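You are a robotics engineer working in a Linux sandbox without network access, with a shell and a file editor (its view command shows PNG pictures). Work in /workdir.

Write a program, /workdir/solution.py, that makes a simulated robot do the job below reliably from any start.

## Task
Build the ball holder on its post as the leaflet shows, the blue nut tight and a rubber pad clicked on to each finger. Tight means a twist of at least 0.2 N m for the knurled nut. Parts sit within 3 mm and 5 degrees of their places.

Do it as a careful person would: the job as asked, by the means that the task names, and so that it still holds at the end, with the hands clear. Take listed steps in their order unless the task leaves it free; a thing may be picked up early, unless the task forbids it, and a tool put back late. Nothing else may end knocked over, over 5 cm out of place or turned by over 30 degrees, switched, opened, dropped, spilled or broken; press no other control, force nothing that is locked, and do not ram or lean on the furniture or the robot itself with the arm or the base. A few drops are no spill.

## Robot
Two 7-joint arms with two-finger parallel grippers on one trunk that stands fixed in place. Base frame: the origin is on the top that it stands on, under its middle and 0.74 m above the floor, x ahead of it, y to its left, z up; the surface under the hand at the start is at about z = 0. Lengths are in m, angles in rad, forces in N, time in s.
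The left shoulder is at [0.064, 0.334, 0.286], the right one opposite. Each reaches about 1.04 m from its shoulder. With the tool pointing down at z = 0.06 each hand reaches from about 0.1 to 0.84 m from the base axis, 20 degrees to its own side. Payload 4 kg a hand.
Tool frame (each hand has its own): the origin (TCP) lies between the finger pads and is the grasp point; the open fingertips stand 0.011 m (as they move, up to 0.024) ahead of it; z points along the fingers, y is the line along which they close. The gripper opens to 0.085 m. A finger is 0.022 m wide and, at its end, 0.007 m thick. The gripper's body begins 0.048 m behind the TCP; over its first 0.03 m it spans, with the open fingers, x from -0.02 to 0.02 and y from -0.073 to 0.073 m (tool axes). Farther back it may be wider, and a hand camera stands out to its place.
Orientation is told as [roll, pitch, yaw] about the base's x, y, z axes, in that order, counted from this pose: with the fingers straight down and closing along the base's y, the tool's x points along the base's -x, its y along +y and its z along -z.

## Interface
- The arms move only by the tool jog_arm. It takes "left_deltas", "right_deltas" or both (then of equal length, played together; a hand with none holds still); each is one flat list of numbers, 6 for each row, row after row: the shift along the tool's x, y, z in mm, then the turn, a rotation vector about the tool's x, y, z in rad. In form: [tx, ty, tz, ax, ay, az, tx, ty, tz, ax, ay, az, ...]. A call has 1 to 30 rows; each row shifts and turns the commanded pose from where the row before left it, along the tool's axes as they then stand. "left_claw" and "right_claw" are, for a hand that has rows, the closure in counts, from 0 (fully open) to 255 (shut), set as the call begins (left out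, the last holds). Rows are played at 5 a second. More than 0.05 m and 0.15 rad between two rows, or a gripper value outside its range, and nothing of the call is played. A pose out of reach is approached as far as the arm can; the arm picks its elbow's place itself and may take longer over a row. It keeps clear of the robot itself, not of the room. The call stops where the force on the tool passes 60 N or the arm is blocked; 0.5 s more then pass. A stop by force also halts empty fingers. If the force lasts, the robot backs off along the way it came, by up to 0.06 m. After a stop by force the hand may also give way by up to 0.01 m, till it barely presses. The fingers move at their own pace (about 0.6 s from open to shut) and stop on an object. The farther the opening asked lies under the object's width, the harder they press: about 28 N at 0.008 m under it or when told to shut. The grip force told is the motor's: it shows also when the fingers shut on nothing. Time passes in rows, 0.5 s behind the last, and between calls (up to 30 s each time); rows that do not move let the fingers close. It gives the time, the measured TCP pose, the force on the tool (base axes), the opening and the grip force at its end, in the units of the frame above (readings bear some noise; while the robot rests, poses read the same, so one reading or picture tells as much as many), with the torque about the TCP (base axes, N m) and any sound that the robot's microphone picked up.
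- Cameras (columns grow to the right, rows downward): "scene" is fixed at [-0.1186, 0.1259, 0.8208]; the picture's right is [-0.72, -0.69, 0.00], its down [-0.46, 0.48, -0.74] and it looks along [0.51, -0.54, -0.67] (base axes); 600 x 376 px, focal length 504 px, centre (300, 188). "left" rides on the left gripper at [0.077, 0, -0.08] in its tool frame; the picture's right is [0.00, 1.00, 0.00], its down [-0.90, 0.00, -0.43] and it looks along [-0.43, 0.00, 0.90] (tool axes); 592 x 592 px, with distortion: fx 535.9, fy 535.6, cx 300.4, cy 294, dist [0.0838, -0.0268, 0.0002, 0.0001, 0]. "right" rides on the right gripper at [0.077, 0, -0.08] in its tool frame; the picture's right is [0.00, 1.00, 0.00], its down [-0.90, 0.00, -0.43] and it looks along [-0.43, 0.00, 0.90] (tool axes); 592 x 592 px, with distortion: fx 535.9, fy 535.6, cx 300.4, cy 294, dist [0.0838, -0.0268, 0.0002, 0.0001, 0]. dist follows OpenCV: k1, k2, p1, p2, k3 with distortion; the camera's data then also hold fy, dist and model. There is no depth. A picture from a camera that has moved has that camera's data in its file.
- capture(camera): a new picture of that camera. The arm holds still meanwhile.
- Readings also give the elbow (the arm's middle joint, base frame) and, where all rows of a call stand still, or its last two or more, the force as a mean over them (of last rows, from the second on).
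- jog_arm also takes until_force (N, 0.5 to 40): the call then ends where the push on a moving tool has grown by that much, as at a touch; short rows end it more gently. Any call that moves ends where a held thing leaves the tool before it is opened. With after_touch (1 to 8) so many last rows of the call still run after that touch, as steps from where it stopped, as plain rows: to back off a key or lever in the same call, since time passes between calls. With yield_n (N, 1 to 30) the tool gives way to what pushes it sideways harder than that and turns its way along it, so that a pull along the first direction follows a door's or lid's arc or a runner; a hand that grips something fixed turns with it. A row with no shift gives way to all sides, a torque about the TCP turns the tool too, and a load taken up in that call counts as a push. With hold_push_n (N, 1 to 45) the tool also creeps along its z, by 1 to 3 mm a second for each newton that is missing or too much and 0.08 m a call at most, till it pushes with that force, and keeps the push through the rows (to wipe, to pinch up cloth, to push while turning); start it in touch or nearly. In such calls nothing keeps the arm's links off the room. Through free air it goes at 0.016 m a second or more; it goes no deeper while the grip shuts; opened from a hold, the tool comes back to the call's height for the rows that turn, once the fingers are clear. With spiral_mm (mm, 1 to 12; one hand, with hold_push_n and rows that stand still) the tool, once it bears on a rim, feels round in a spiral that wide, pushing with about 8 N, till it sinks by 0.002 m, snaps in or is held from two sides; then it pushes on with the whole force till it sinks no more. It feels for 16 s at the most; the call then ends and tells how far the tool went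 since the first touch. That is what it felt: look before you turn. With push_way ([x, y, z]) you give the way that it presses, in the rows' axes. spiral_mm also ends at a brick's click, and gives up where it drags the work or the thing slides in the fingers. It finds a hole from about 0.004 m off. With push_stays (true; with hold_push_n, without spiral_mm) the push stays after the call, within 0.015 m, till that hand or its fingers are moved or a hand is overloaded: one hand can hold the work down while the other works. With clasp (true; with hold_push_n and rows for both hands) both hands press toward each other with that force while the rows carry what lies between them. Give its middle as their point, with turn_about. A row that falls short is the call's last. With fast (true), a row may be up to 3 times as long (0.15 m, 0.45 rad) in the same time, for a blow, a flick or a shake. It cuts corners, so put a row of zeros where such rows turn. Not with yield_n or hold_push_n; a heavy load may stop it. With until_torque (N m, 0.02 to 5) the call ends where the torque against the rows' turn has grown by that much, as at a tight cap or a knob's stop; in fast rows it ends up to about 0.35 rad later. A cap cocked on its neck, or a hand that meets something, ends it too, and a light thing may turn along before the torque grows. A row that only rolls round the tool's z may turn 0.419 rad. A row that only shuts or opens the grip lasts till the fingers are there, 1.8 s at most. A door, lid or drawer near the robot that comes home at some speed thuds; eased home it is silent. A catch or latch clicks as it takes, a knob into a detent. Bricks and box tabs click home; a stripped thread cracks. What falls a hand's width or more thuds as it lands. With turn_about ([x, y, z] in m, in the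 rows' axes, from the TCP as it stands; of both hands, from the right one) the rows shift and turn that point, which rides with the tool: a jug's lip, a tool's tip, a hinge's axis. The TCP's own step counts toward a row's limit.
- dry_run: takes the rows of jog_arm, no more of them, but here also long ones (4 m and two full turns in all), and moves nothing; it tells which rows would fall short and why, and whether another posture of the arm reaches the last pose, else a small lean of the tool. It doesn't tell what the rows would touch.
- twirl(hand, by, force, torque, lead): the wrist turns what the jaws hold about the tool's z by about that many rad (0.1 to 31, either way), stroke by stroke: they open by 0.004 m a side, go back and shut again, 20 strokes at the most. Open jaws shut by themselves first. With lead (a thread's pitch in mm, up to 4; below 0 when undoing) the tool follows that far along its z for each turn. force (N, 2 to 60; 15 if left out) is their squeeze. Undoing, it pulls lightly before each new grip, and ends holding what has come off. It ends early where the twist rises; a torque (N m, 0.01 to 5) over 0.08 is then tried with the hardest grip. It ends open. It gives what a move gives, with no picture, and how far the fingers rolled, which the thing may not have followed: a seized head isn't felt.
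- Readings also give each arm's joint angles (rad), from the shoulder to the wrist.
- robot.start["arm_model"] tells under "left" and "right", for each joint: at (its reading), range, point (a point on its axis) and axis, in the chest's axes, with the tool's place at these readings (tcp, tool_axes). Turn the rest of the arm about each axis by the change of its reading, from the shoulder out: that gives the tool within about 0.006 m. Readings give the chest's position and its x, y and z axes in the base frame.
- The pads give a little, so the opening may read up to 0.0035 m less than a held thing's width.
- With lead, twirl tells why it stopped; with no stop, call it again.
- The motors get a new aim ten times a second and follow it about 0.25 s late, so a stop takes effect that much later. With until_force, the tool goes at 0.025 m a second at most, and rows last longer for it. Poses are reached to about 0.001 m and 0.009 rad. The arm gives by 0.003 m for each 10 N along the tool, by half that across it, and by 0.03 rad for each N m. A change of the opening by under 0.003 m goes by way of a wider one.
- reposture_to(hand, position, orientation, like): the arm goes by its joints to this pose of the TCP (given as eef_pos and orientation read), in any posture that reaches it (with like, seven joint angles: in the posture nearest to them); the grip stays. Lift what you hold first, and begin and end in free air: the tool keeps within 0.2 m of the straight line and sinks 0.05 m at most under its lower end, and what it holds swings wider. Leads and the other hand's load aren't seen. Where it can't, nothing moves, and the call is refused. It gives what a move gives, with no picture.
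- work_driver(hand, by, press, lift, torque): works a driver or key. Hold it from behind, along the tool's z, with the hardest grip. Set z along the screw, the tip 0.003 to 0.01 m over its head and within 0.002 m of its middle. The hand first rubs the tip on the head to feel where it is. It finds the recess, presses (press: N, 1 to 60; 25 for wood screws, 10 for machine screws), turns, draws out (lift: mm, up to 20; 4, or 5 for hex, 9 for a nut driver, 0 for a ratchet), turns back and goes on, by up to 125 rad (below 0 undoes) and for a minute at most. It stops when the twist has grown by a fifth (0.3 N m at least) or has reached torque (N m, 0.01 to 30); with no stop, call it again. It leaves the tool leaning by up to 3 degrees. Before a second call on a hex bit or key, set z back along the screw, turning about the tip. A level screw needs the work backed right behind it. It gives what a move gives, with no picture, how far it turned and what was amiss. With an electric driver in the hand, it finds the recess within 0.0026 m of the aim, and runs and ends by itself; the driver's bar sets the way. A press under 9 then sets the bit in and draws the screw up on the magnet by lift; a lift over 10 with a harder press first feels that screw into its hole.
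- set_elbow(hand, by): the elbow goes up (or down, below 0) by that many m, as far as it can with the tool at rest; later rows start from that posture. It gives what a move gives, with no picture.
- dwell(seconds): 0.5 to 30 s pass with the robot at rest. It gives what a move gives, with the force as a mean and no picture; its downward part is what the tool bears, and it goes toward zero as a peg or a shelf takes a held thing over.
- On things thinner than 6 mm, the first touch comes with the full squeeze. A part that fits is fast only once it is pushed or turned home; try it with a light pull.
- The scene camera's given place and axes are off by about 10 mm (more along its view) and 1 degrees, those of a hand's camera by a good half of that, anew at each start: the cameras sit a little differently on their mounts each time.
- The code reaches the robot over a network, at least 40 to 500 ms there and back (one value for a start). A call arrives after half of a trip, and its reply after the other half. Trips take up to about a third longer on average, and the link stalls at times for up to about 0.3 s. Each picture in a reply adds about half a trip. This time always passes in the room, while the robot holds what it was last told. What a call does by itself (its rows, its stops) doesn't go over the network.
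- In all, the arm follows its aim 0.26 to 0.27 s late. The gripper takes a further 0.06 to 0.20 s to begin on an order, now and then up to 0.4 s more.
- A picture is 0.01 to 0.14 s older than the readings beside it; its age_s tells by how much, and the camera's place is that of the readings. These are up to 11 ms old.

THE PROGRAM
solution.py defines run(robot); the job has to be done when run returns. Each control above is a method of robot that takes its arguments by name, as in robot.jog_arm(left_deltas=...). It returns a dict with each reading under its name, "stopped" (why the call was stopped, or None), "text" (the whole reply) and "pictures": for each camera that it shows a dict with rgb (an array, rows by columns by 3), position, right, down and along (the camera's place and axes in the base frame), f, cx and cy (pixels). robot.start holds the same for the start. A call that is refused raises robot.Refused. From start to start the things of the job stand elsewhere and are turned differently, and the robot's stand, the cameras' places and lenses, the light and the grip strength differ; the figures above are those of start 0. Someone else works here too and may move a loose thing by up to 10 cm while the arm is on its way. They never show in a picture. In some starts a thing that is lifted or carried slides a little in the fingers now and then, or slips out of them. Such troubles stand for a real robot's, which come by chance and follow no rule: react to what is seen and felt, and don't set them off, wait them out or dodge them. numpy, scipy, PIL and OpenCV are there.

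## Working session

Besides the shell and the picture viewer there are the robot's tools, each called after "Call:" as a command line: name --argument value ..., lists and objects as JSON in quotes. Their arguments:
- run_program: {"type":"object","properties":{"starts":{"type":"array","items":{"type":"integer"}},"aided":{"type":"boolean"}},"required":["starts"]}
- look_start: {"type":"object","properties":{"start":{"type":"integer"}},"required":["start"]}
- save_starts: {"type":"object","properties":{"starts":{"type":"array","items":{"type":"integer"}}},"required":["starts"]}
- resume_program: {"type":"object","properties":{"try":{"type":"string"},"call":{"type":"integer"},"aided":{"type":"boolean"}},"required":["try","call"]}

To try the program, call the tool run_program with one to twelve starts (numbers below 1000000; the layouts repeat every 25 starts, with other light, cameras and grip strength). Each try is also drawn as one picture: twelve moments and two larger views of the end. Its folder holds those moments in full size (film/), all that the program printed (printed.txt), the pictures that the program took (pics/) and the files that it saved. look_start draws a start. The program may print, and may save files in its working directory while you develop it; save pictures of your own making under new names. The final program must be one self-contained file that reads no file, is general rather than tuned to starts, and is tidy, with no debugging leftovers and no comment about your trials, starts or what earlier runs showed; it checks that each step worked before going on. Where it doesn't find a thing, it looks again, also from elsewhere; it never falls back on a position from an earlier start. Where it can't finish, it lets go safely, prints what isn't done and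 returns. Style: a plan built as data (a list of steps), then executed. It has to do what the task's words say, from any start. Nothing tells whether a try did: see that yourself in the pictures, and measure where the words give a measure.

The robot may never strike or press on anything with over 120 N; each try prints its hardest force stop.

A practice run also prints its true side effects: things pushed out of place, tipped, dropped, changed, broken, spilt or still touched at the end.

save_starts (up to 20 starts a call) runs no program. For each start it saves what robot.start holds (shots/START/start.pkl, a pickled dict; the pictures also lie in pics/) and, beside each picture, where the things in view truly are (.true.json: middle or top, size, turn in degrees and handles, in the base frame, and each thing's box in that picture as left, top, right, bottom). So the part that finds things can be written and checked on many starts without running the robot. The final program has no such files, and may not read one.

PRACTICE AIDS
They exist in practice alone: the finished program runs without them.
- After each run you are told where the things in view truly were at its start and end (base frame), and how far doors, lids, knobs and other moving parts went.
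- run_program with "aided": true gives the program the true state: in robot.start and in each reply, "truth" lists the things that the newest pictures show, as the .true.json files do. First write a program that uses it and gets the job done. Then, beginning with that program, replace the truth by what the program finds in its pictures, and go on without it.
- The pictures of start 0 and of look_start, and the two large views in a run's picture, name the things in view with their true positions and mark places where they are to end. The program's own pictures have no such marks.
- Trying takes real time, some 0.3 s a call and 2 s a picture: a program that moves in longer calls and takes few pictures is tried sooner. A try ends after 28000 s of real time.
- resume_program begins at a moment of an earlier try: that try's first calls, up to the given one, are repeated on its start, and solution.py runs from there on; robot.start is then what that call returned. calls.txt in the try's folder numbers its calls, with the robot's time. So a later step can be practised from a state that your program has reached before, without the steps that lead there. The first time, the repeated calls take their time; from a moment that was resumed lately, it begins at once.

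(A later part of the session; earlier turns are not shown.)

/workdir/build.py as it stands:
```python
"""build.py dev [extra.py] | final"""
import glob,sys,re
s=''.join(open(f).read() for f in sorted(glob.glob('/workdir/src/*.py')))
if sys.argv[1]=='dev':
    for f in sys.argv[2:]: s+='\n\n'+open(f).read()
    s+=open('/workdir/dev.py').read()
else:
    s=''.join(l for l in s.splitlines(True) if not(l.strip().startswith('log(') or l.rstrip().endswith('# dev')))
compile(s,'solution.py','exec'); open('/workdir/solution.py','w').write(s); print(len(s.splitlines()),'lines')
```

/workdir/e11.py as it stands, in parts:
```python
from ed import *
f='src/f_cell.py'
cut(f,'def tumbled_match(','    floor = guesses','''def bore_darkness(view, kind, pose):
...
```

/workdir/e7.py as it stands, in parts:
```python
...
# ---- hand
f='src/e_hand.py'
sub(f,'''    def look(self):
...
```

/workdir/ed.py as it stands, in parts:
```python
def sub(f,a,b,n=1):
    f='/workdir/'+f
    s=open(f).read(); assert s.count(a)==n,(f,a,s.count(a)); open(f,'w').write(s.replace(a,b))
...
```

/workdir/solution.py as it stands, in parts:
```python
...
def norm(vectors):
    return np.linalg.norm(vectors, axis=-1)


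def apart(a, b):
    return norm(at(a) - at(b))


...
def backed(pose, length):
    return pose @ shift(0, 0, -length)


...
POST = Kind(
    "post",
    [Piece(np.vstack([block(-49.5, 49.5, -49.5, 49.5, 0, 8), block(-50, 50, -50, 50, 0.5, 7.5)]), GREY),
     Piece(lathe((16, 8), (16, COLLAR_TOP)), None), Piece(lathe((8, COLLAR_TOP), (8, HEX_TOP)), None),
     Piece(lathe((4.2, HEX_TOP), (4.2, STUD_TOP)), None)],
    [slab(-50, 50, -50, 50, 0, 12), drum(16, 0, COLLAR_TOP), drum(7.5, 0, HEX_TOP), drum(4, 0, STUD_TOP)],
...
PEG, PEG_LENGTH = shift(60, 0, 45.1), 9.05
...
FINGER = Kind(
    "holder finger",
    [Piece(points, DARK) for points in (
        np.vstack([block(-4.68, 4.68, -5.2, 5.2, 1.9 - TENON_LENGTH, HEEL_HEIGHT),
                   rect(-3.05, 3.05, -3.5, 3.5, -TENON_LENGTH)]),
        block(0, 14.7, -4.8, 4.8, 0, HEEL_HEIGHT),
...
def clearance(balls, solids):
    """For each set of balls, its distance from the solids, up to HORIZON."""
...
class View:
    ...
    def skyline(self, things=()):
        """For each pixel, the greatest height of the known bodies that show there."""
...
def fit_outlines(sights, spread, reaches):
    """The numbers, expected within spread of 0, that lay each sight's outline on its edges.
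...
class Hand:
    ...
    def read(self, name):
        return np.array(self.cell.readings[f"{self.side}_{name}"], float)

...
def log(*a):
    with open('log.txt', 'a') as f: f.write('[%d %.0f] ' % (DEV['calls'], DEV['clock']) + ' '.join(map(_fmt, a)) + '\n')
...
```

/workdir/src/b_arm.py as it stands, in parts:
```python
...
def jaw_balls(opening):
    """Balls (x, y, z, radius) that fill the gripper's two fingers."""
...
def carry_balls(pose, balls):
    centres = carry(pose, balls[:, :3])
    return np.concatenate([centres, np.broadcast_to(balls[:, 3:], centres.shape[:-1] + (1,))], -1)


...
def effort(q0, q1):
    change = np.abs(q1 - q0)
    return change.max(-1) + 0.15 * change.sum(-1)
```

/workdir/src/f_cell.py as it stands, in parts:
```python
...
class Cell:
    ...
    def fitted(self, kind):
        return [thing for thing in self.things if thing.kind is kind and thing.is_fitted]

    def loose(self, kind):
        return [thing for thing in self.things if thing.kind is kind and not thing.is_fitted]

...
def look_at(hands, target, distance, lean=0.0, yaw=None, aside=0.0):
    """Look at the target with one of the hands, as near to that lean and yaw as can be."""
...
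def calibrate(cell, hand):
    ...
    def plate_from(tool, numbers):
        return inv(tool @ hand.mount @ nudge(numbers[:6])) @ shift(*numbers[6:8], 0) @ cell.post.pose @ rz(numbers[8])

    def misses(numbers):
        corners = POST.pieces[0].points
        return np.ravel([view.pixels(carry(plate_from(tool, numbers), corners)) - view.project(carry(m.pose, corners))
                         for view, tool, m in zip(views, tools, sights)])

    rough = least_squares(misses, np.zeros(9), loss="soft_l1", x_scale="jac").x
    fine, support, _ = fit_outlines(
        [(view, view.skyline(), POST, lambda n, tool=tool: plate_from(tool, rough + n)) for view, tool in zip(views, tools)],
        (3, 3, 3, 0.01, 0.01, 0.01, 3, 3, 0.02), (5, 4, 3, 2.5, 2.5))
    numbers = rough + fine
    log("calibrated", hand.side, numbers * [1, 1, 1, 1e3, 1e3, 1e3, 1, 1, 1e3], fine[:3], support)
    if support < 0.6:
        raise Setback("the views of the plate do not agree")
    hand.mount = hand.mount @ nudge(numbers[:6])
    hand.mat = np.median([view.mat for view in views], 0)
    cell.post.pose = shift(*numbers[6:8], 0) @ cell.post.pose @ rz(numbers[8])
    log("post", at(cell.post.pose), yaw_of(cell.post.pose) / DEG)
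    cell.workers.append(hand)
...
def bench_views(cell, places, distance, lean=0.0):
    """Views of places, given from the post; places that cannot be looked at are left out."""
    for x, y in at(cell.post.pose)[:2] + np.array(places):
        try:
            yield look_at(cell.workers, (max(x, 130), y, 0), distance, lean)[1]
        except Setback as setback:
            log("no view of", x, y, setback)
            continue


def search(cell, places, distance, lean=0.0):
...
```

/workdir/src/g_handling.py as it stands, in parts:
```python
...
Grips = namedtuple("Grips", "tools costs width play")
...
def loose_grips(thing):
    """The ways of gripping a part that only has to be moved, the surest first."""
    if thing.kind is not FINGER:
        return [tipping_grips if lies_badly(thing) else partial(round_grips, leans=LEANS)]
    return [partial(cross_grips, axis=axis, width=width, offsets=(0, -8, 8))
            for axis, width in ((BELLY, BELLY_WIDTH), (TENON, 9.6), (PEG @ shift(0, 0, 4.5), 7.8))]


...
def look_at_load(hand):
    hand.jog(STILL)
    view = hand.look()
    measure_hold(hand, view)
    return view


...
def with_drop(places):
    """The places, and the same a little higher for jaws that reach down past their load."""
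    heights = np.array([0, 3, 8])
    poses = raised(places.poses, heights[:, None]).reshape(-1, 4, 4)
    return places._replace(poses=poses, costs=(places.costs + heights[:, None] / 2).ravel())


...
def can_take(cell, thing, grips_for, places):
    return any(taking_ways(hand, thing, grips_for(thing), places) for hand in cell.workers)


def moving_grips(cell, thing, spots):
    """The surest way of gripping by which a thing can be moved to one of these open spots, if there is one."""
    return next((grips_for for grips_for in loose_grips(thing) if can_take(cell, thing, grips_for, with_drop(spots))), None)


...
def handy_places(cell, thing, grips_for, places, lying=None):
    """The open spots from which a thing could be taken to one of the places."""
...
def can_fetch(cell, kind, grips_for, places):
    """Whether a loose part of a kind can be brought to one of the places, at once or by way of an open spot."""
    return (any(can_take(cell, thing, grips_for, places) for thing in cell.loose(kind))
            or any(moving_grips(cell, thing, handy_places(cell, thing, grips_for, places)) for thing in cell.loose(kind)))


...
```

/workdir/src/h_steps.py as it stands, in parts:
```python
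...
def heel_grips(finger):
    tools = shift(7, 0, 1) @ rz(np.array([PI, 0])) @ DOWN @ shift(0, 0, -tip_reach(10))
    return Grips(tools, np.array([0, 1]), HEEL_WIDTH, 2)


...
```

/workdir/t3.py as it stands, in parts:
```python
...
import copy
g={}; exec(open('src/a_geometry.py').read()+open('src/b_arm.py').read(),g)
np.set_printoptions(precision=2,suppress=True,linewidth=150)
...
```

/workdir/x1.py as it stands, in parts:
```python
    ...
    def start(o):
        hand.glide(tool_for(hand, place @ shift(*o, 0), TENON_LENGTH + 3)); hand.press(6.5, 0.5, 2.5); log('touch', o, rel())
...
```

```bash
cd /workdir && cat src/h_steps.py src/z_plan.py
```

```text
# ---------------------------------------------------------------- the assembly steps

NUT_START, NUT_TORQUE, THREAD_PITCH = STUD_TOP - 6.4, 0.35, 1.25


def insert(hand, places, depth, force, short=2.0):
    """Lower the load into a seat that it enters from that depth above, till it is less than short from home.

    The places are the ways that it is tried in turn; the one that worked is returned.
    """
    for place in places:
        hand.settle(tool_for(hand, place, depth + 3), until_force=GUARD)
        hand.press(8, 0.6, 2.5)
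        log("touch", height_over(hand, place) - depth)
        if height_over(hand, place) < depth - 3:
            hand.press(height_over(hand, place) + 7, 1, force)
            log("seat", height_over(hand, place), hand.has_heard_snap)
        if height_over(hand, place) > short:
            hand.feel_round(4, force)
            log("spiral", step_of(inv(place) @ hand.load.pose) * [1, 1, 1, 57, 57, 57], hand.has_heard_snap, (hand.cell.readings["stopped"] or "")[25:90])
        if short < height_over(hand, place) < depth - 3:
            hand.jog(hand.rows_to(tool_for(hand, place, height_over(hand, place)), 1), until_force=GUARD)
            hand.press(height_over(hand, place) + 7, 1, force)
            log("recentred", step_of(inv(place) @ hand.load.pose) * [1, 1, 1, 57, 57, 57])
        if height_over(hand, place) < short:
            return place
        lift(hand, depth + 8 - height_over(hand, place))
        look_at_load(hand)
    raise Setback(f"the {hand.load.kind.name} does not go in")


def leave_in(hand, place):
    """Let go of the load in its place; returns how it is then seen to sit."""
    hand.load.is_fitted, hand.load.pose = True, place
    return confirm(hand, release(hand))


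def tidy(cell):
    """Move the small parts away that the built holder would overhang, and tip over those that lie badly."""
    def untidy():
        return [thing for kind in (FINGER, DISC, NUT, PAD) for thing in cell.loose(kind) if thing.times_moved < 4
                if norm((thing.middle - at(cell.post.pose))[:2]) < 140 or lies_badly(thing)]

    for _ in range(20):
        if not any(lay_better(cell, thing, ease) for ease in EASES for thing in untidy()):
            break


def mount_hub(cell):
    places = Places(cell.post.pose @ shift(0, 0, COLLAR_TOP) @ rz(angles(6) + PI / 6), np.zeros(6), 75)
    hand = fetch(cell, HUB, round_grips, places)
    place = places.poses[bring_over(hand, places)]
    look_at_load(hand)
    hand.settle(tool_for(hand, place, STUD_TOP - COLLAR_TOP + 4))
    place = insert(hand, place @ rz(np.array([0, 4, -4, 0, 30]) * DEG), HEX_TOP - COLLAR_TOP, 10)
    seen = leave_in(hand, place)
    cell.fitted(HUB)[0].pose = shift(*at(place)) @ rz(yaw_of(seen))


def heel_grips(finger):
    tools = shift(7, 0, 1) @ rz(np.array([PI, 0])) @ DOWN @ shift(0, 0, -tip_reach(10))
    return Grips(tools, np.array([0, 1]), HEEL_WIDTH, 2)


def socket_grips(finger):
    """Grips across the belly that close along the finger's plane, so that a push on the tenon cannot swing it."""
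    grips = cross_grips(finger)
    steepness, skew = -grips.tools[:, 2, 2], np.abs(grips.tools[:, 1, 1])
    return grips._replace(costs=grips.costs + np.where((steepness > 0) & (skew < 0.4), 2 - 2 * steepness + 4 * skew, np.inf))


def socket_places(cell):
    sockets = open_seats(cell, FINGER)
    return Places(sockets, np.zeros(len(sockets)), 50)


def plug_in(hand, places):
    """Put the finger that the hand holds in one of the sockets."""
    place = places.poses[bring_over(hand, places)]
    look_at_load(hand)
    log("skew", inv(hand.hold)[1, 1], "hub", err(hand.cell.fitted(HUB)[0]))
    insert(hand, place @ rz(np.array([0, 0, 2, -2]) * DEG), TENON_LENGTH, 5, 3.5)
    look_at_load(hand)
    if height_over(hand, place) > 6 or tilt_of(hand.load.pose) > 0.2:
        raise Setback("the finger has swung in the jaws")
    leave_in(hand, place @ SAG)


def vacate_socket(cell, places):
    """Move a finger on by its heel, from a socket that the next one can be brought to; returns whether there is one."""
    for finger in cell.fitted(FINGER):
        cell.things.remove(finger)
        socket = places._replace(poses=(finger.pose @ inv(SAG))[None], costs=np.zeros(1))
        is_useful = can_fetch(cell, FINGER, socket_grips, socket)
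        cell.things.append(finger)
        if is_useful and can_take(cell, finger, heel_grips, places):
            plug_in(take(cell, finger, heel_grips, places), places)
            return True
    return False


def mount_finger(cell):
    for places in (socket_places(cell)._replace(ease=ease) for ease in EASES):
        if can_fetch(cell, FINGER, socket_grips, places) or vacate_socket(cell, places):
            break
    plug_in(fetch(cell, FINGER, socket_grips, socket_places(cell)), socket_places(cell))


def stud_places(cell, height):
    return Places(levelled(cell.post.pose, height) @ rz(angles(24)), np.zeros(24), 130 - height)


def mount_disc(cell):
    places = stud_places(cell, DISC_SEAT)
    hand = fetch(cell, DISC, round_grips, places)
    place = places.poses[bring_over(hand, places)]
    look_at_load(hand)
    insert(hand, [place] * 3, STUD_TOP - DISC_SEAT, 12)
    leave_in(hand, place)


def twirl(hand):
    """Give the nut some turns; returns whether its twist rose to the torque asked for."""
    stopped = hand.order("twirl", hand=hand.side, by=20, torque=NUT_TORQUE, lead=THREAD_PITCH)
    log("twirl", stopped, at(hand.tool), hand.posture, hand.link_room(hand.posture))
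    hand.glide(backed(hand.tool, RETREAT), until_force=GUARD)
    return "torque" in (stopped or "")


def start_nut(cell):
    """Set the nut on the stud and turn it under a light push, till its thread holds against a pull."""
    make_ready(cell, NUT)
    places = stud_places(cell, NUT_START)
    hand = fetch(cell, NUT, round_grips, places)
    bring_over(hand, places)
    for _ in range(3):
        hand.unwind()
        look_at_load(hand)
        place = shift(*at(places.poses[0])) @ rz(yaw_of(hand.load.pose))
        insert(hand, [place] * 3, STUD_TOP - NUT_START, 3, 1.5)
        hand.roll(1.9, hold_push_n=3, until_torque=0.2)
        log("turned", height_over(hand, place), hand.posture, hand.link_room(hand.posture), hand.cell.readings["stopped"])
        if hand.jog(hand.rows_to(raised(hand.tool, 5), 0.5), until_force=4):
            nut, hand.load = hand.load, None
            nut.is_fitted, nut.pose = True, raised(place, -2)
            twirl(hand)
            return
        lift(hand, 20)
    raise Setback("the nut does not catch the thread")


def tighten_nut(cell):
    """Turn the nut till it is down on the disc and tight."""
    if not cell.fitted(NUT):
        start_nut(cell)
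    nut, is_tight = cell.fitted(NUT)[0], False
    grips = round_grips(nut)
    for _ in range(7):
        nut.pose = levelled(nut.pose, max(confirm(cell.active, nut)[2, 3], NUT_SEAT))
        if is_tight and nut.pose[2, 3] < NUT_SEAT + 2:
            return
        tools = nut.pose @ grips.tools
        way = cheapest(hand.ways([backed(tools, RETREAT), tools], grips.costs, gripper_balls(grips), [nut, cell.post])
                       for hand in cell.workers)
        way.hand.travel(way.posture)
        way.hand.jog(STILL, grips.width + 2 * grips.play)
        way.hand.settle(tools[way.number], until_force=GUARD)
        is_tight = twirl(way.hand)
        nut.pose = levelled(nut.pose, max(nut.pose[2, 3] - 3, NUT_SEAT))
    raise Setback("the nut does not come tight on the disc")


def mount_pad(cell):
    poses = (open_seats(cell, PAD)[:, None] @ rz(angles(12))).reshape(-1, 4, 4)
    places = Places(poses, np.zeros(len(poses)), 35)
    hand = fetch(cell, PAD, round_grips, places)
    number = bring_over(hand, places)
    finger, view = min(cell.fitted(FINGER), key=lambda thing: apart(thing.pose @ PEG, poses[number])), look_at_load(hand)
    found = match(view, view.skyline([hand.load]), FINGER, finger.pose, SEAT_PLAY[FINGER.name], finger.pose)
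    log("peg", found.support, found.seen, step_of(inv(finger.pose) @ found.pose) * [1, 1, 1, 57, 57, 57], err(Thing(FINGER, found.pose)))
    if found.support > 0.5:
        finger.pose = found.pose
    place = shift(*at(finger.pose @ PEG)) @ rz(yaw_of(poses[number]))
    hand.has_heard_snap = False
    insert(hand, [place] * 3, PEG_LENGTH, 15, 4)
    for force in (22, 30):
        if not hand.has_heard_snap:
            hand.press(12, 1, force)
            log("again", height_over(hand, place), hand.has_heard_snap)
    if not hand.has_heard_snap:
        raise Setback("the pad does not click on")
    leave_in(hand, place)


def inspect(cell, kind):
    """Look down on the holder and see that each part of a kind is in its place."""
    look_at_holder(cell)
    for thing in cell.fitted(kind):
        pose = confirm(cell.active, thing)
        if kind is FINGER:
            thing.pose = levelled(pose, COLLAR_TOP + HUB_HEIGHT)


def make_ready(cell, kind):
    """Make sure that a loose part of a kind is at hand and that nothing lies in the way."""
    if not cell.loose(kind):
        survey(cell)
    tidy(cell)
    if not cell.loose(kind):
        raise Setback(f"no {kind.name} is to be found")


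def build_in(kind, mount, cell):
    """Mount the parts of a kind one by one till all are seen in their places."""
    while len(cell.fitted(kind)) < WANTED[kind.name]:
        make_ready(cell, kind)
        mount(cell)
        snapshot(cell, kind.name)  # dev
    inspect(cell, kind)


def stand_clear(cell):
    hand = cell.active
    hand.travel(hand.rest)


# ---------------------------------------------------------------- the plan

Step = namedtuple("Step", "name action tries")

PLAN = [
    Step("find the post", find_post, 3),
    Step("calibrate the cameras", calibrate_cameras, 3),
    Step("find the parts", survey, 3),
    Step("clear the space round the post", tidy, 8),
    Step("put the hub on the post", partial(build_in, HUB, mount_hub), 8),
    Step("put the six fingers in the hub", partial(build_in, FINGER, mount_finger), 16),
    Step("put the disc on the fingers' heels", partial(build_in, DISC, mount_disc), 8),
    Step("screw the nut tight", tighten_nut, 8),
    Step("see that the fingers are clamped in their places", partial(inspect, kind=FINGER), 1),
    Step("click a pad on to each finger", partial(build_in, PAD, mount_pad), 16),
    Step("take the hands away", stand_clear, 3),
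]


def let_go(cell):
    """Back the working hand off and put down what it holds."""
    hand = cell.active
    if hand.load:
        if hand.load.pose[2, 3] < 120:
            lift(hand, 30)
        lay_down(hand, with_drop(free_places(cell, hand.load, ways_to_lie(hand.load.kind, hand.taken_from))))
    else:
        hand.jog(STILL, hand.opening + 4)
        hand.glide(backed(hand.tool, RETREAT), until_force=GUARD)


def recover(cell):
    """Let go, and look for what has gone missing: where the hand was, on the holder, then all over the bench."""
    here = at(cell.active.tool)[:2]
    let_go(cell)
    if cell.fitted(LEAFLET):
        search(cell, [here - at(cell.post.pose)[:2]], 420)
        search_holder(cell)
        search(cell, OVERVIEW, 420)


def give_up(cell):
    let_go(cell)
    stand_clear(cell)


def carry_out(cell, step):
    """Try a step till it has worked; returns what stood in the way if it never did."""
    trouble = None
    for _ in range(step.tries):
        try:
            if trouble:
                recover(cell)
            step.action(cell)
            snapshot(cell, step.name)  # dev
            return None
        except (Setback, cell.robot.Refused, ValueError, IndexError) as setback:
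            trouble = setback
            if isinstance(setback, (ValueError, IndexError)): log("CRASH", traceback.format_exc())  # dev
            log("SETBACK", step.name, repr(setback))
    return trouble


def run(robot):
    cv2.setNumThreads(1)
    cell = Cell(robot)
    for number, step in enumerate(PLAN):
        trouble = carry_out(cell, step)
        if trouble:
            if cell.workers:
                carry_out(cell, Step("let go", give_up, 2))
            print(f"Stopped, as {trouble}. Not done: {'; '.join(step.name for step in PLAN[number:])}.")
            return
    print("The ball holder is built.")
```

```bash
cd /workdir && python build.py final && cp solution.py /tmp/final_try.py && (python -m pyflakes solution.py 2>&1 | head) ; awk 'length>120{print FILENAME":"FNR": "length}' solution.py | wc -l; awk 'length>125{print FNR": "length}' solution.py; python - <<'E'
import re,ast,collections
s=open('/workdir/solution.py').read()
t=ast.parse(s)
names=collections.Counter(re.findall(r'[A-Za-z_][A-Za-z_0-9]*',s))
defs=set()
for n in ast.walk(t):
    if isinstance(n,(ast.FunctionDef,ast.ClassDef)): defs.add(n.name)
    if isinstance(n,ast.Name) and isinstance(n.ctx,ast.Store): defs.add(n.id)
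    if isinstance(n,ast.alias): defs.add((n.asname or n.name))
    if isinstance(n,ast.Attribute) and isinstance(n.ctx,ast.Store): defs.add(n.attr)
print([d for d in defs if names[d]<2])
# unused locals
for f in ast.walk(t):
    if isinstance(f,ast.FunctionDef):
        st={n.id for n in ast.walk(f) if isinstance(n,ast.Name) and isinstance(n.ctx,ast.Store)}|{a.arg for a in f.args.args}|{h.name for h in ast.walk(f) if isinstance(h,ast.ExceptHandler) and h.name}
        ld={n.id for n in ast.walk(f) if isinstance(n,ast.Name) and isinstance(n.ctx,ast.Load)}
        u=st-ld-{'_','self'}
        if u: print(f.name,u)
E
grep -n "log\b\|err(\|record(\|snapshot\|traceback" solution.py
```

```text
1896 lines
python3.13: No module named pyflakes
8
[]
bench_views {'setback'}
heel_grips {'finger'}
482:        tone = np.log(cv2.GaussianBlur(self.rgb, (0, 0), 0.7) + 4) @ TONE_MIX.T
558:    strength, contrast = gaussian_filter1d(([np.log(colours + 6), colours] * cues[:, None]).sum(-1), 1.6, order=1) * 2
```

```bash
cd /workdir && awk 'length>120{print FNR": "$0}' solution.py; cat ed.py; grep -n "before\b" src/g_handling.py | head
```

```text
809:         folded = norm(links[..., :4, None, :3] - body[..., None, :, :3]) - links[..., :4, None, 3] - body[..., None, :, 3]
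1061:         [(view, view.skyline(), POST, lambda n, tool=tool: plate_from(tool, rough + n)) for view, tool in zip(views, tools)],
1239:     """See whether a missing part has come to sit in its seat. A pad there has not been heard to click, so it is loose."""
1310:     coming = clearance(carry_balls(backed(tools, np.arange(0, 21, 4)[:, None]), jaw_balls(width + 10)), thing.kind.solids)
1554:     return next((grips_for for grips_for in loose_grips(thing) if can_take(cell, thing, grips_for, with_drop(spots))), None)
1594:             or any(moving_grips(cell, thing, handy_places(cell, thing, grips_for, places)) for thing in cell.loose(kind)))
1674:     return grips._replace(costs=grips.costs + np.where((steepness > 0) & (skew < 0.4), 2 - 2 * steepness + 4 * skew, np.inf))
1780:     finger, view = min(cell.fitted(FINGER), key=lambda thing: apart(thing.pose @ PEG, poses[number])), look_at_load(hand)
def sub(f,a,b,n=1):
    f='/workdir/'+f
    s=open(f).read(); assert s.count(a)==n,(f,a,s.count(a)); open(f,'w').write(s.replace(a,b))
def cut(f,a,b,new):
    f='/workdir/'+f
    s=open(f).read(); i=s.index(a); j=s.index(b,i) if b else len(s); open(f,'w').write(s[:i]+new+s[j:])
80:    costs = grips.costs - 3 * is_before(hand, tools)
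92:def is_before(hand, tools):
104:        hand, tools, before = way.hand, thing.pose @ grips.tools, thing.pose
105:        if hand is looked and is_before(hand, tools)[way.number]:
118:            log("take", thing.kind.name, hand.side, thing.middle, thing.seen_from, step_of(inv(before) @ thing.pose), way.cost, way.number, err(thing))
122:            if abs(tilt_of(thing.pose) - tilt_of(before)) > 0.7:
```

```bash
cd /workdir && python - <<'E'
from ed import sub
sub('src/e_hand.py','''        folded = norm(links[..., :4, None, :3] - body[..., None, :, :3]) - links[..., :4, None, 3] - body[..., None, :, 3]
''','''        upper, body = links[..., :4, None, :], body[..., None, :, :]
        folded = norm(upper[..., :3] - body[..., :3]) - upper[..., 3] - body[..., 3]
''')
sub('src/f_cell.py','''    fine, support, _ = fit_outlines(
        [(view, view.skyline(), POST, lambda n, tool=tool: plate_from(tool, rough + n)) for view, tool in zip(views, tools)],
        (3, 3, 3, 0.01, 0.01, 0.01, 3, 3, 0.02), (5, 4, 3, 2.5, 2.5))
''','''    plates = [(view, view.skyline(), POST, lambda numbers, tool=tool: plate_from(tool, rough + numbers))
              for view, tool in zip(views, tools)]
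    fine, support, _ = fit_outlines(plates, (3, 3, 3, 0.01, 0.01, 0.01, 3, 3, 0.02), (5, 4, 3, 2.5, 2.5))
''')
sub('src/f_cell.py','''    """See whether a missing part has come to sit in its seat. A pad there has not been heard to click, so it is loose."""''',
'''    """See whether a missing part has come to sit in its seat; a pad there counts as loose, as no click was heard."""''')
sub('src/f_cell.py','''        try:
            yield look_at(cell.workers, (max(x, 130), y, 0), distance, lean)[1]
        except Setback as setback:
            log("no view of", x, y, setback)
            continue
''','''        with suppress(Setback):
            yield look_at(cell.workers, (max(x, 130), y, 0), distance, lean)[1]
''')
sub('src/g_handling.py','''    coming = clearance(carry_balls(backed(tools, np.arange(0, 21, 4)[:, None]), jaw_balls(width + 10)), thing.kind.solids)
    return Grips(tools, np.where((closing > 0) & (coming.min(0) > 1), costs, np.inf), width, 5)
''','''    approach = backed(tools, np.arange(0, 21, 4)[:, None])
    coming = clearance(carry_balls(approach, jaw_balls(width + 10)), thing.kind.solids).min(0)
    return Grips(tools, np.where((closing > 0) & (coming > 1), costs, np.inf), width, 5)
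''')
sub('src/g_handling.py','''    return next((grips_for for grips_for in loose_grips(thing) if can_take(cell, thing, grips_for, with_drop(spots))), None)
''','''    places = with_drop(spots)
    return next((grips_for for grips_for in loose_grips(thing) if can_take(cell, thing, grips_for, places)), None)
''')
sub('src/g_handling.py','''    return (any(can_take(cell, thing, grips_for, places) for thing in cell.loose(kind))
            or any(moving_grips(cell, thing, handy_places(cell, thing, grips_for, places)) for thing in cell.loose(kind)))
''','''    things = cell.loose(kind)
    return (any(can_take(cell, thing, grips_for, places) for thing in things)
            or any(moving_grips(cell, thing, handy_places(cell, thing, grips_for, places)) for thing in things))
''')
sub('src/h_steps.py','''    return grips._replace(costs=grips.costs + np.where((steepness > 0) & (skew < 0.4), 2 - 2 * steepness + 4 * skew, np.inf))
''','''    extra = np.where((steepness > 0) & (skew < 0.4), 2 - 2 * steepness + 4 * skew, np.inf)
    return grips._replace(costs=grips.costs + extra)
''')
sub('src/h_steps.py','''    finger, view = min(cell.fitted(FINGER), key=lambda thing: apart(thing.pose @ PEG, poses[number])), look_at_load(hand)
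''','''    finger = min(cell.fitted(FINGER), key=lambda thing: apart(thing.pose @ PEG, poses[number]))
    view = look_at_load(hand)
''')
sub('src/h_steps.py','''def heel_grips(finger):
''','''def heel_grips(_finger):
    """Grips from above on the heel of a finger that stands in a socket."""
''')
sub('src/b_arm.py','''    return change.max(-1) + 0.15 * change.sum(-1)

''','''    return change.max(-1) + 0.15 * change.sum(-1)
''')
E
python build.py final && awk 'length>120{print FNR": "$0}' solution.py; python - <<'E'
import re
s=open('/workdir/solution.py').read()
print([ (s[:m.start()].count('\n')) for m in re.finditer(r'\n\n\n\n',s)])
E
python build.py dev; rm -rf /tmp/src030; cp -r src /tmp/src030
```

```text
1900 lines
[]
2006 lines
```

Call:
run_program --starts '[41,42,44,45,48,39,46,47]' --aided true

```text
start 41: the program ran to its end; ended at 1723 s after 790 calls; force stops 0; side effects: none; picture: runs/030_start41/film.png
truly, at the start (base frame, m): holder hub middle [0.073, -0.137, 0.013], turned -95.0 degrees; holder finger middle [0.261, 0.202, 0.01], turned 15.0 degrees; holder finger middle [0.375, -0.204, 0.01], turned -170.0 degrees; holder finger middle [0.399, 0.059, 0.01], turned 131.0 degrees; holder finger middle [0.332, -0.295, 0.01], turned 124.0 degrees; holder finger middle [0.145, -0.228, 0.009], turned -6.0 degrees; holder finger middle [0.244, -0.201, 0.009], turned 44.0 degrees; clamp disc middle [0.054, -0.243, 0.004], turned 7.0 degrees; knurled nut middle [0.345, -0.119, 0.008], turned -51.0 degrees; rubber pad middle [0.007, -0.081, 0.009], turned -61.0 degrees; rubber pad middle [0.126, 0.202, 0.009], turned 121.0 degrees; rubber pad middle [0.091, 0.002, 0.009], turned -70.0 degrees; rubber pad middle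 [0.439, -0.393, 0.009], turned 168.0 degrees; leaflet middle [0.558, -0.087, 0.133], turned -88.0 degrees; finger stand middle [0.276, -0.29, 0.011], turned -93.0 degrees; parts bin middle [0.54, 0.245, 0.063], turned -88.0 degrees
truly, at the end (base frame, m): holder hub middle [0.215, -0.08, 0.047], turned -90.0 degrees; holder finger middle [0.17, -0.054, 0.078], turned 149.0 degrees; holder finger middle [0.26, -0.054, 0.079], turned 30.0 degrees; holder finger middle [0.216, -0.028, 0.078], turned 88.0 degrees; holder finger middle [0.215, -0.132, 0.078], turned -90.0 degrees; holder finger middle [0.261, -0.106, 0.078], turned -29.0 degrees; holder finger middle [0.17, -0.107, 0.078], turned -149.0 degrees; clamp disc middle [0.215, -0.081, 0.072], turned 30.0 degrees; knurled nut middle [0.215, -0.08, 0.083], turned -149.0 degrees; rubber pad middle [0.215, -0.16, 0.114], turned -12.0 degrees; rubber pad middle [0.284, -0.041, 0.115], turned 64.0 degrees; rubber pad middle [0.146, -0.121, 0.114], turned 12.0 degrees; rubber pad middle [0.146, -0.04, 0.114], turned -138.0 degrees; rubber pad middle [0.285, -0.12, 0.114], turned -132.0 degrees; rubber pad middle [0.217, 0.0, 0.114], turned 32.0 degrees; air coupling middle [0.27, 0.42, 0.024], turned -90.0 degrees
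The ball holder is built.
t 1723.0 cpu 270 calls 789

start 42: the program ran to its end; ended at 1312 s after 624 calls; force stops 0; side effects: none; picture: runs/030_start42/film.png
truly, at the start (base frame, m): holder hub middle [0.482, 0.177, 0.013], turned 77.0 degrees; holder finger middle [0.428, 0.076, 0.009], turned -74.0 degrees; holder finger middle [0.256, 0.18, 0.01], turned 113.0 degrees; holder finger middle [0.264, 0.307, 0.01], turned 0.0 degrees; holder finger middle [0.28, -0.174, 0.009], turned -173.0 degrees; holder finger middle [0.529, 0.046, 0.009], turned 140.0 degrees; holder finger middle [0.379, 0.047, 0.011], turned 110.0 degrees; clamp disc middle [0.289, -0.078, 0.004], turned -46.0 degrees; knurled nut middle [0.344, -0.323, 0.008], turned 69.0 degrees; rubber pad middle [0.173, 0.283, 0.009], turned 108.0 degrees; rubber pad middle [0.089, 0.07, 0.009], turned -70.0 degrees; rubber pad middle [0.337, 0.348, 0.009], turned -56.0 degrees; rubber pad middle [0.162, -0.064, 0.009], turned 110.0 degrees; rubber pad middle [0.184, -0.111, 0.009], turned 103.0 degrees; rubber pad middle [0.485, -0.127, 0.009], turned 142.0 degrees; air coupling middle [0.37, 0.52, 0.024], turned -90.0 degrees
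truly, at the end (base frame, m): holder hub middle [0.315, 0.02, 0.047], turned 30.0 degrees; holder finger middle [0.27, 0.046, 0.078], turned 150.0 degrees; holder finger middle [0.36, -0.006, 0.079], turned -30.0 degrees; holder finger middle [0.36, 0.046, 0.078], turned 30.0 degrees; holder finger middle [0.27, -0.006, 0.078], turned -150.0 degrees; holder finger middle [0.315, 0.072, 0.078], turned 90.0 degrees; holder finger middle [0.315, -0.032, 0.078], turned -90.0 degrees; clamp disc middle [0.315, 0.019, 0.072], turned 0.0 degrees; knurled nut middle [0.315, 0.02, 0.083], turned 46.0 degrees; rubber pad middle [0.385, 0.06, 0.114], turned 76.0 degrees; rubber pad middle [0.246, 0.06, 0.114], turned -51.0 degrees; rubber pad middle [0.315, 0.1, 0.115], turned -134.0 degrees; rubber pad middle [0.246, -0.02, 0.114], turned 107.0 degrees; rubber pad middle [0.315, -0.06, 0.114], turned 101.0 degrees; rubber pad middle [0.384, -0.02, 0.115], turned 142.0 degrees; air coupling middle [0.37, 0.52, 0.024], turned -90.0 degrees
The ball holder is built.
t 1311.5 cpu 162 calls 622

start 44: the program ran to its end; ended at 1522 s after 717 calls; force stops 0; side effects: none; picture: runs/030_start44/film.png
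truly, at the start (base frame, m): holder hub middle [0.176, -0.436, 0.013], turned -171.0 degrees; holder finger middle [0.373, -0.428, 0.009], turned -13.0 degrees; holder finger middle [0.425, -0.127, 0.01], turned 60.0 degrees; holder finger middle [0.243, -0.238, 0.01], turned -54.0 degrees; holder finger middle [0.457, -0.871, 0.009], turned 168.0 degrees; holder finger middle [0.451, -0.807, 0.009], turned 17.0 degrees; holder finger middle [0.274, -0.642, 0.009], turned 83.0 degrees; clamp disc middle [0.276, -0.787, 0.004], turned -140.0 degrees; knurled nut middle [0.093, -0.488, 0.008], turned 57.0 degrees; rubber pad middle [0.326, -0.359, 0.009], turned 101.0 degrees; rubber pad middle [0.231, -0.099, 0.009], turned -73.0 degrees; rubber pad middle [0.452, -0.468, 0.009], turned -86.0 degrees; rubber pad middle [0.146, -0.708, 0.009], turned 147.0 degrees; rubber pad middle [0.295, -0.567, 0.009], turned -131.0 degrees; rubber pad middle [0.184, -0.502, 0.009], turned -94.0 degrees; air coupling middle [0.37, 0.02, 0.024], turned -90.0 degrees
truly, at the end (base frame, m): holder hub middle [0.315, -0.48, 0.047], turned -89.0 degrees; holder finger middle [0.269, -0.455, 0.078], turned 151.0 degrees; holder finger middle [0.27, -0.507, 0.078], turned -149.0 degrees; holder finger middle [0.36, -0.506, 0.078], turned -29.0 degrees; holder finger middle [0.315, -0.532, 0.079], turned -89.0 degrees; holder finger middle [0.314, -0.428, 0.078], turned 90.0 degrees; holder finger middle [0.36, -0.454, 0.078], turned 30.0 degrees; clamp disc middle [0.314, -0.48, 0.072], turned -111.0 degrees; knurled nut middle [0.315, -0.48, 0.083], turned -58.0 degrees; rubber pad middle [0.384, -0.44, 0.114], turned 45.0 degrees; rubber pad middle [0.244, -0.441, 0.114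], turned -125.0 degrees; rubber pad middle [0.385, -0.519, 0.114], turned -113.0 degrees; rubber pad middle [0.246, -0.521, 0.114], turned -176.0 degrees; rubber pad middle [0.316, -0.56, 0.115], turned -130.0 degrees; rubber pad middle [0.314, -0.4, 0.114], turned 28.0 degrees; leaflet middle [0.649, 0.34, 0.133], turned -90.0 degrees
The ball holder is built.
t 1521.6 cpu 180 calls 717

start 45: the program ran to its end; ended at 1360 s after 617 calls; force stops 0; side effects: none; picture: runs/030_start45/film.png
truly, at the start (base frame, m): holder hub middle [0.447, 0.034, 0.013], turned -23.0 degrees; holder finger middle [0.262, 0.294, 0.009], turned 81.0 degrees; holder finger middle [0.454, -0.094, 0.01], turned 0.0 degrees; holder finger middle [0.134, 0.124, 0.01], turned -79.0 degrees; holder finger middle [0.25, -0.242, 0.009], turned 90.0 degrees; holder finger middle [0.251, 0.039, 0.01], turned -63.0 degrees; holder finger middle [0.232, -0.322, 0.012], turned -134.0 degrees; clamp disc middle [0.079, -0.236, 0.004], turned 96.0 degrees; knurled nut middle [0.239, 0.154, 0.008], turned -48.0 degrees; rubber pad middle [0.174, 0.278, 0.009], turned -26.0 degrees; rubber pad middle [0.364, 0.102, 0.009], turned 14.0 degrees; rubber pad middle [0.451, 0.351, 0.009], turned 80.0 degrees; rubber pad middle [0.213, -0.075, 0.009], turned -131.0 degrees; rubber pad middle [0.408, -0.329, 0.009], turned 99.0 degrees; rubber pad middle [0.333, -0.081, 0.009], turned 147.0 degrees; finger stand middle [0.39, -0.195, 0.011], turned -90.0 degrees
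truly, at the end (base frame, m): holder hub middle [0.315, 0.02, 0.047], turned -30.0 degrees; holder finger middle [0.27, 0.047, 0.078], turned 149.0 degrees; holder finger middle [0.27, -0.007, 0.078], turned -149.0 degrees; holder finger middle [0.315, 0.072, 0.079], turned 90.0 degrees; holder finger middle [0.315, -0.032, 0.078], turned -90.0 degrees; holder finger middle [0.36, 0.046, 0.078], turned 29.0 degrees; holder finger middle [0.36, -0.007, 0.078], turned -30.0 degrees; clamp disc middle [0.315, 0.02, 0.072], turned 96.0 degrees; knurled nut middle [0.315, 0.02, 0.083], turned -178.0 degrees; rubber pad middle [0.245, 0.061, 0.114], turned -53.0 degrees; rubber pad middle [0.385, 0.059, 0.114], turned -2.0 degrees; rubber pad middle [0.316, 0.1, 0.115], turned 16.0 degrees; rubber pad middle [0.246, -0.021, 0.114], turned -117.0 degrees; rubber pad middle [0.384, -0.021, 0.114], turned 151.0 degrees; rubber pad middle [0.315, -0.06, 0.114], turned 139.0 degrees; air coupling middle [0.37, 0.52, 0.024], turned -90.0 degrees
The ball holder is built.
t 1360.2 cpu 204 calls 617

start 48: the program ran to its end; ended at 1445 s after 676 calls; force stops 0; side effects: none; picture: runs/030_start48/film.png
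truly, at the start (base frame, m): holder hub middle [0.161, 0.001, 0.013], turned -60.0 degrees; holder finger middle [0.281, 0.317, 0.009], turned -110.0 degrees; holder finger middle [0.12, 0.136, 0.01], turned -29.0 degrees; holder finger middle [0.388, 0.406, 0.01], turned -78.0 degrees; holder finger middle [0.253, 0.066, 0.009], turned 105.0 degrees; holder finger middle [0.395, -0.257, 0.01], turned 103.0 degrees; holder finger middle [0.193, -0.129, 0.009], turned 89.0 degrees; clamp disc middle [0.416, 0.082, 0.004], turned -57.0 degrees; knurled nut middle [0.04, -0.108, 0.008], turned -164.0 degrees; rubber pad middle [0.216, 0.163, 0.009], turned -79.0 degrees; rubber pad middle [0.467, 0.246, 0.009], turned 42.0 degrees; rubber pad middle [0.237, 0.429, 0.009], turned -77.0 degrees; rubber pad middle [0.423, -0.059, 0.009], turned 69.0 degrees; rubber pad middle [0.427, 0.016, 0.009], turned 115.0 degrees; rubber pad middle [0.293, -0.067, 0.009], turned 78.0 degrees; leaflet middle [0.612, -0.018, 0.133], turned -75.0 degrees
truly, at the end (base frame, m): holder hub middle [0.315, 0.02, 0.047], turned -30.0 degrees; holder finger middle [0.36, -0.007, 0.079], turned -30.0 degrees; holder finger middle [0.314, -0.032, 0.078], turned -91.0 degrees; holder finger middle [0.27, 0.046, 0.078], turned 150.0 degrees; holder finger middle [0.27, -0.007, 0.078], turned -150.0 degrees; holder finger middle [0.36, 0.046, 0.078], turned 29.0 degrees; holder finger middle [0.315, 0.072, 0.078], turned 90.0 degrees; clamp disc middle [0.315, 0.019, 0.072], turned -46.0 degrees; knurled nut middle [0.315, 0.02, 0.083], turned -126.0 degrees; rubber pad middle [0.315, 0.099, 0.114], turned -83.0 degrees; rubber pad middle [0.385, 0.059, 0.114], turned 12.0 degrees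; rubber pad middle [0.246, 0.06, 0.114], turned -170.0 degrees; rubber pad middle [0.384, -0.021, 0.115], turned 65.0 degrees; rubber pad middle [0.246, -0.021, 0.114], turned 118.0 degrees; rubber pad middle [0.314, -0.06, 0.114], turned 104.0 degrees; air coupling middle [0.37, 0.52, 0.024], turned -90.0 degrees
The ball holder is built.
t 1445.0 cpu 197 calls 675

start 39: the program ran to its end; ended at 1374 s after 633 calls; force stops 0; side effects: none; picture: runs/030_start39/film.png
truly, at the start (base frame, m): holder hub middle [0.398, -0.369, 0.013], turned -124.0 degrees; holder finger middle [0.461, -0.259, 0.009], turned 100.0 degrees; holder finger middle [0.302, -0.135, 0.01], turned 36.0 degrees; holder finger middle [0.153, -0.456, 0.01], turned 9.0 degrees; holder finger middle [0.218, -0.353, 0.009], turned -142.0 degrees; holder finger middle [0.455, -0.676, 0.009], turned 110.0 degrees; holder finger middle [0.398, -0.559, 0.009], turned 60.0 degrees; clamp disc middle [0.462, -0.828, 0.004], turned 105.0 degrees; knurled nut middle [0.305, -0.679, 0.008], turned 136.0 degrees; rubber pad middle [0.472, -0.429, 0.009], turned -147.0 degrees; rubber pad middle [0.214, -0.249, 0.009], turned 41.0 degrees; rubber pad middle [0.254, -0.566, 0.009], turned -78.0 degrees; rubber pad middle [0.096, -0.568, 0.009], turned -161.0 degrees; rubber pad middle [0.332, -0.571, 0.009], turned -63.0 degrees; rubber pad middle [0.267, -0.87, 0.009], turned -80.0 degrees; air coupling middle [0.37, 0.02, 0.024], turned -90.0 degrees
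truly, at the end (base frame, m): holder hub middle [0.315, -0.48, 0.047], turned -152.0 degrees; holder finger middle [0.313, -0.532, 0.078], turned -92.0 degrees; holder finger middle [0.271, -0.452, 0.079], turned 148.0 degrees; holder finger middle [0.361, -0.455, 0.078], turned 28.0 degrees; holder finger middle [0.359, -0.508, 0.078], turned -32.0 degrees; holder finger middle [0.269, -0.505, 0.078], turned -151.0 degrees; holder finger middle [0.317, -0.428, 0.078], turned 87.0 degrees; clamp disc middle [0.315, -0.48, 0.072], turned 120.0 degrees; knurled nut middle [0.315, -0.48, 0.083], turned 61.0 degrees; rubber pad middle [0.383, -0.522, 0.114], turned -164.0 degrees; rubber pad middle [0.247, -0.438, 0.115], turned 36.0 degrees; rubber pad middle [0.312, -0.56, 0.114], turned -50.0 degrees; rubber pad middle [0.319, -0.4, 0.114], turned -106.0 degrees; rubber pad middle [0.386, -0.442, 0.114], turned -29.0 degrees; rubber pad middle [0.245, -0.518, 0.114], turned -50.0 degrees; relief valve middle [0.37, 0.12, 0.027], turned -90.0 degrees
The ball holder is built.
t 1374.2 cpu 156 calls 631

start 46: the program ran to its end; ended at 1667 s after 936 calls; force stops 0; side effects: none; picture: runs/030_start46/film.png
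truly, at the start (base frame, m): holder hub middle [0.397, 0.194, 0.013], turned -146.0 degrees; holder finger middle [0.411, 0.102, 0.009], turned 175.0 degrees; holder finger middle [0.149, 0.142, 0.01], turned 163.0 degrees; holder finger middle [0.3, 0.063, 0.01], turned -79.0 degrees; holder finger middle [0.114, -0.076, 0.009], turned -111.0 degrees; holder finger middle [0.374, -0.193, 0.01], turned 109.0 degrees; holder finger middle [0.206, -0.107, 0.009], turned 51.0 degrees; clamp disc middle [0.022, 0.145, 0.004], turned 111.0 degrees; knurled nut middle [0.214, -0.291, 0.008], turned -100.0 degrees; rubber pad middle [0.091, 0.011, 0.009], turned -156.0 degrees; rubber pad middle [0.148, 0.225, 0.009], turned -138.0 degrees; rubber pad middle [0.372, 0.006, 0.009], turned 35.0 degrees; rubber pad middle [0.14, -0.23, 0.009], turned -61.0 degrees; rubber pad middle [0.385, -0.238, 0.009], turned -43.0 degrees; rubber pad middle [0.375, -0.056, 0.009], turned 166.0 degrees; parts bin middle [0.54, 0.345, 0.063], turned -88.0 degrees
truly, at the end (base frame, m): holder hub middle [0.215, 0.02, 0.047], turned 151.0 degrees; holder finger middle [0.152, -0.129, 0.009], turned 34.0 degrees; holder finger middle [0.149, 0.142, 0.01], turned 163.0 degrees; holder finger middle [0.303, 0.383, 0.009], turned -11.0 degrees; holder finger middle [0.26, 0.047, 0.078], turned 31.0 degrees; holder finger middle [0.374, -0.193, 0.01], turned 109.0 degrees; holder finger middle [0.213, -0.034, 0.035], turned -57.0 degrees; clamp disc middle [0.022, 0.145, 0.004], turned 111.0 degrees; knurled nut middle [0.214, -0.291, 0.008], turned -100.0 degrees; rubber pad middle [0.334, -0.1, 0.009], turned -112.0 degrees; rubber pad middle [0.148, 0.225, 0.009], turned -138.0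 degrees; rubber pad middle [0.372, 0.006, 0.009], turned 35.0 degrees; rubber pad middle [0.14, -0.23, 0.009], turned -61.0 degrees; rubber pad middle [0.385, -0.238, 0.009], turned -43.0 degrees; rubber pad middle [0.375, -0.056, 0.009], turned 166.0 degrees; air coupling middle [0.27, 0.52, 0.024], turned -90.0 degrees
Stopped, as the hand met something: stopped in row 3 (right hand): the force on the tool changed by as much as was asked; the commanded pose now lies on the row's line, as far along as the tool got. Not done: put the six fingers in the hub; put the disc on the fingers' heels; screw the nut tight; see that the fingers are clamped in their places; click a pad on to each finger; take the hands away.
t 1667.4 cpu 315 calls 936

start 47: the program ran to its end; ended at 1557 s after 694 calls; force stops 0; side effects: none; picture: runs/030_start47/film.png
truly, at the start (base frame, m): holder hub middle [0.235, 0.403, 0.013], turned 167.0 degrees; holder finger middle [0.399, 0.039, 0.011], turned 54.0 degrees; holder finger middle [0.373, 0.227, 0.009], turned 117.0 degrees; holder finger middle [0.22, 0.221, 0.01], turned -173.0 degrees; holder finger middle [0.365, -0.336, 0.01], turned -46.0 degrees; holder finger middle [0.501, 0.018, 0.009], turned -89.0 degrees; holder finger middle [0.488, -0.106, 0.009], turned -67.0 degrees; clamp disc middle [0.28, -0.161, 0.004], turned 172.0 degrees; knurled nut middle [0.154, 0.05, 0.008], turned -122.0 degrees; rubber pad middle [0.202, -0.005, 0.009], turned -99.0 degrees; rubber pad middle [0.225, 0.112, 0.009], turned 26.0 degrees; rubber pad middle [0.121, 0.107, 0.009], turned -173.0 degrees; rubber pad middle [0.068, -0.177, 0.009], turned 155.0 degrees; rubber pad middle [0.488, -0.307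, 0.009], turned -1.0 degrees; rubber pad middle [0.286, -0.349, 0.009], turned -172.0 degrees; parts bin middle [0.64, 0.345, 0.063], turned -88.0 degrees
truly, at the end (base frame, m): holder hub middle [0.315, 0.02, 0.047], turned 31.0 degrees; holder finger middle [0.36, 0.047, 0.078], turned 31.0 degrees; holder finger middle [0.315, 0.072, 0.078], turned 90.0 degrees; holder finger middle [0.36, -0.005, 0.078], turned -29.0 degrees; holder finger middle [0.316, -0.032, 0.078], turned -89.0 degrees; holder finger middle [0.27, 0.046, 0.078], turned 151.0 degrees; holder finger middle [0.27, -0.007, 0.079], turned -149.0 degrees; clamp disc middle [0.315, 0.02, 0.072], turned -149.0 degrees; knurled nut middle [0.315, 0.02, 0.083], turned -136.0 degrees; rubber pad middle [0.247, -0.021, 0.115], turned -99.0 degrees; rubber pad middle [0.245, 0.059, 0.114], turned -3.0 degrees; rubber pad middle [0.315, 0.1, 0.114], turned 159.0 degrees; rubber pad middle [0.317, -0.06, 0.114], turned -145.0 degrees; rubber pad middle [0.385, -0.019, 0.114], turned -11.0 degrees; rubber pad middle [0.383, 0.062, 0.114], turned -167.0 degrees; air coupling middle [0.37, 0.52, 0.024], turned -90.0 degrees
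The ball holder is built.
t 1556.5 cpu 252 calls 693
```

```bash
cd /workdir; grep -n "SETBACK\|CRASH" runs/030_start*/log.txt | cut -c1-190
```

```text
runs/030_start39/log.txt:66:[127 218] SETBACK put the six fingers in the hub Blocked("the hand met something: stopped in row 3 (right hand): the force on the tool changed by as much as was a
runs/030_start41/log.txt:121:[272 554] SETBACK put the six fingers in the hub Setback('the finger sticks in the hub')
runs/030_start41/log.txt:162:[374 774] SETBACK put the six fingers in the hub OutOfReach('no way to reach it')
runs/030_start42/log.txt:46:[83 152] SETBACK clear the space round the post OutOfReach('no way to reach it')
runs/030_start42/log.txt:54:[106 194] SETBACK clear the space round the post OutOfReach('no way to reach it')
runs/030_start42/log.txt:57:[116 212] SETBACK clear the space round the post Setback('the jaws did not close on the holder finger')
runs/030_start42/log.txt:78:[167 302] SETBACK put the six fingers in the hub Blocked("the hand met something: stopped in row 3 (left hand): the force on the tool changed by as much as was as
runs/030_start42/log.txt:133:[299 618] SETBACK put the six fingers in the hub Dropped('the part left the fingers')
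runs/030_start44/log.txt:87:[196 327] SETBACK put the six fingers in the hub Dropped('the part left the fingers')
runs/030_start44/log.txt:123:[281 508] SETBACK put the six fingers in the hub Setback('the finger sticks in the hub')
runs/030_start46/log.txt:94:[211 407] SETBACK put the six fingers in the hub Dropped('the part left the fingers')
runs/030_start46/log.txt:106:[252 482] SETBACK put the six fingers in the hub Blocked("the hand met something: stopped in row 3 (right hand): the force on the tool changed by as much as was 
runs/030_start46/log.txt:122:[301 573] SETBACK put the six fingers in the hub Blocked("the hand met something: stopped in row 3 (right hand): the force on the tool changed by as much as was 
runs/030_start46/log.txt:137:[349 655] SETBACK put the six fingers in the hub Blocked("the hand met something: stopped in row 3 (right hand): the force on the tool changed by as much as was 
runs/030_start46/log.txt:152:[397 736] SETBACK put the six fingers in the hub Blocked("the hand met something: stopped in row 3 (right hand): the force on the tool changed by as much as was 
runs/030_start46/log.txt:167:[445 817] SETBACK put the six fingers in the hub Blocked("the hand met something: stopped in row 3 (right hand): the force on the tool changed by as much as was 
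runs/030_start46/log.txt:182:[493 900] SETBACK put the six fingers in the hub Blocked("the hand met something: stopped in row 3 (right hand): the force on the tool changed by as much as was 
runs/030_start46/log.txt:197:[541 984] SETBACK put the six fingers in the hub Blocked("the hand met something: stopped in row 3 (right hand): the force on the tool changed by as much as was 
runs/030_start46/log.txt:212:[589 1068] SETBACK put the six fingers in the hub Blocked("the hand met something: stopped in row 3 (right hand): the force on the tool changed by as much as was
runs/030_start46/log.txt:227:[637 1150] SETBACK put the six fingers in the hub Blocked("the hand met something: stopped in row 3 (right hand): the force on the tool changed by as much as was
runs/030_start46/log.txt:242:[685 1232] SETBACK put the six fingers in the hub Blocked("the hand met something: stopped in row 3 (right hand): the force on the tool changed by as much as was
runs/030_start46/log.txt:257:[733 1315] SETBACK put the six fingers in the hub Blocked("the hand met something: stopped in row 3 (right hand): the force on the tool changed by as much as was
runs/030_start46/log.txt:272:[781 1397] SETBACK put the six fingers in the hub Blocked("the hand met something: stopped in row 3 (right hand): the force on the tool changed by as much as was
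runs/030_start46/log.txt:287:[829 1482] SETBACK put the six fingers in the hub Blocked("the hand met something: stopped in row 3 (right hand): the force on the tool changed by as much as was
runs/030_start46/log.txt:303:[877 1563] SETBACK put the six fingers in the hub Blocked("the hand met something: stopped in row 3 (right hand): the force on the tool changed by as much as was
runs/030_start46/log.txt:318:[925 1644] SETBACK put the six fingers in the hub Blocked("the hand met something: stopped in row 3 (right hand): the force on the tool changed by as much as was
runs/030_start47/log.txt:116:[257 505] SETBACK put the six fingers in the hub OutOfReach('no way to reach it')
runs/030_start47/log.txt:162:[373 794] SETBACK put the six fingers in the hub Setback('no free way for the arm')
runs/030_start47/log.txt:271:[618 1428] SETBACK click a pad on to each finger Dropped('the part left the fingers')
runs/030_start48/log.txt:41:[68 129] SETBACK clear the space round the post Setback('the jaws did not close on the holder finger')
runs/030_start48/log.txt:96:[223 419] SETBACK put the six fingers in the hub Blocked("the hand met something: stopped in row 3 (right hand): the force on the tool changed by as much as was a
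```

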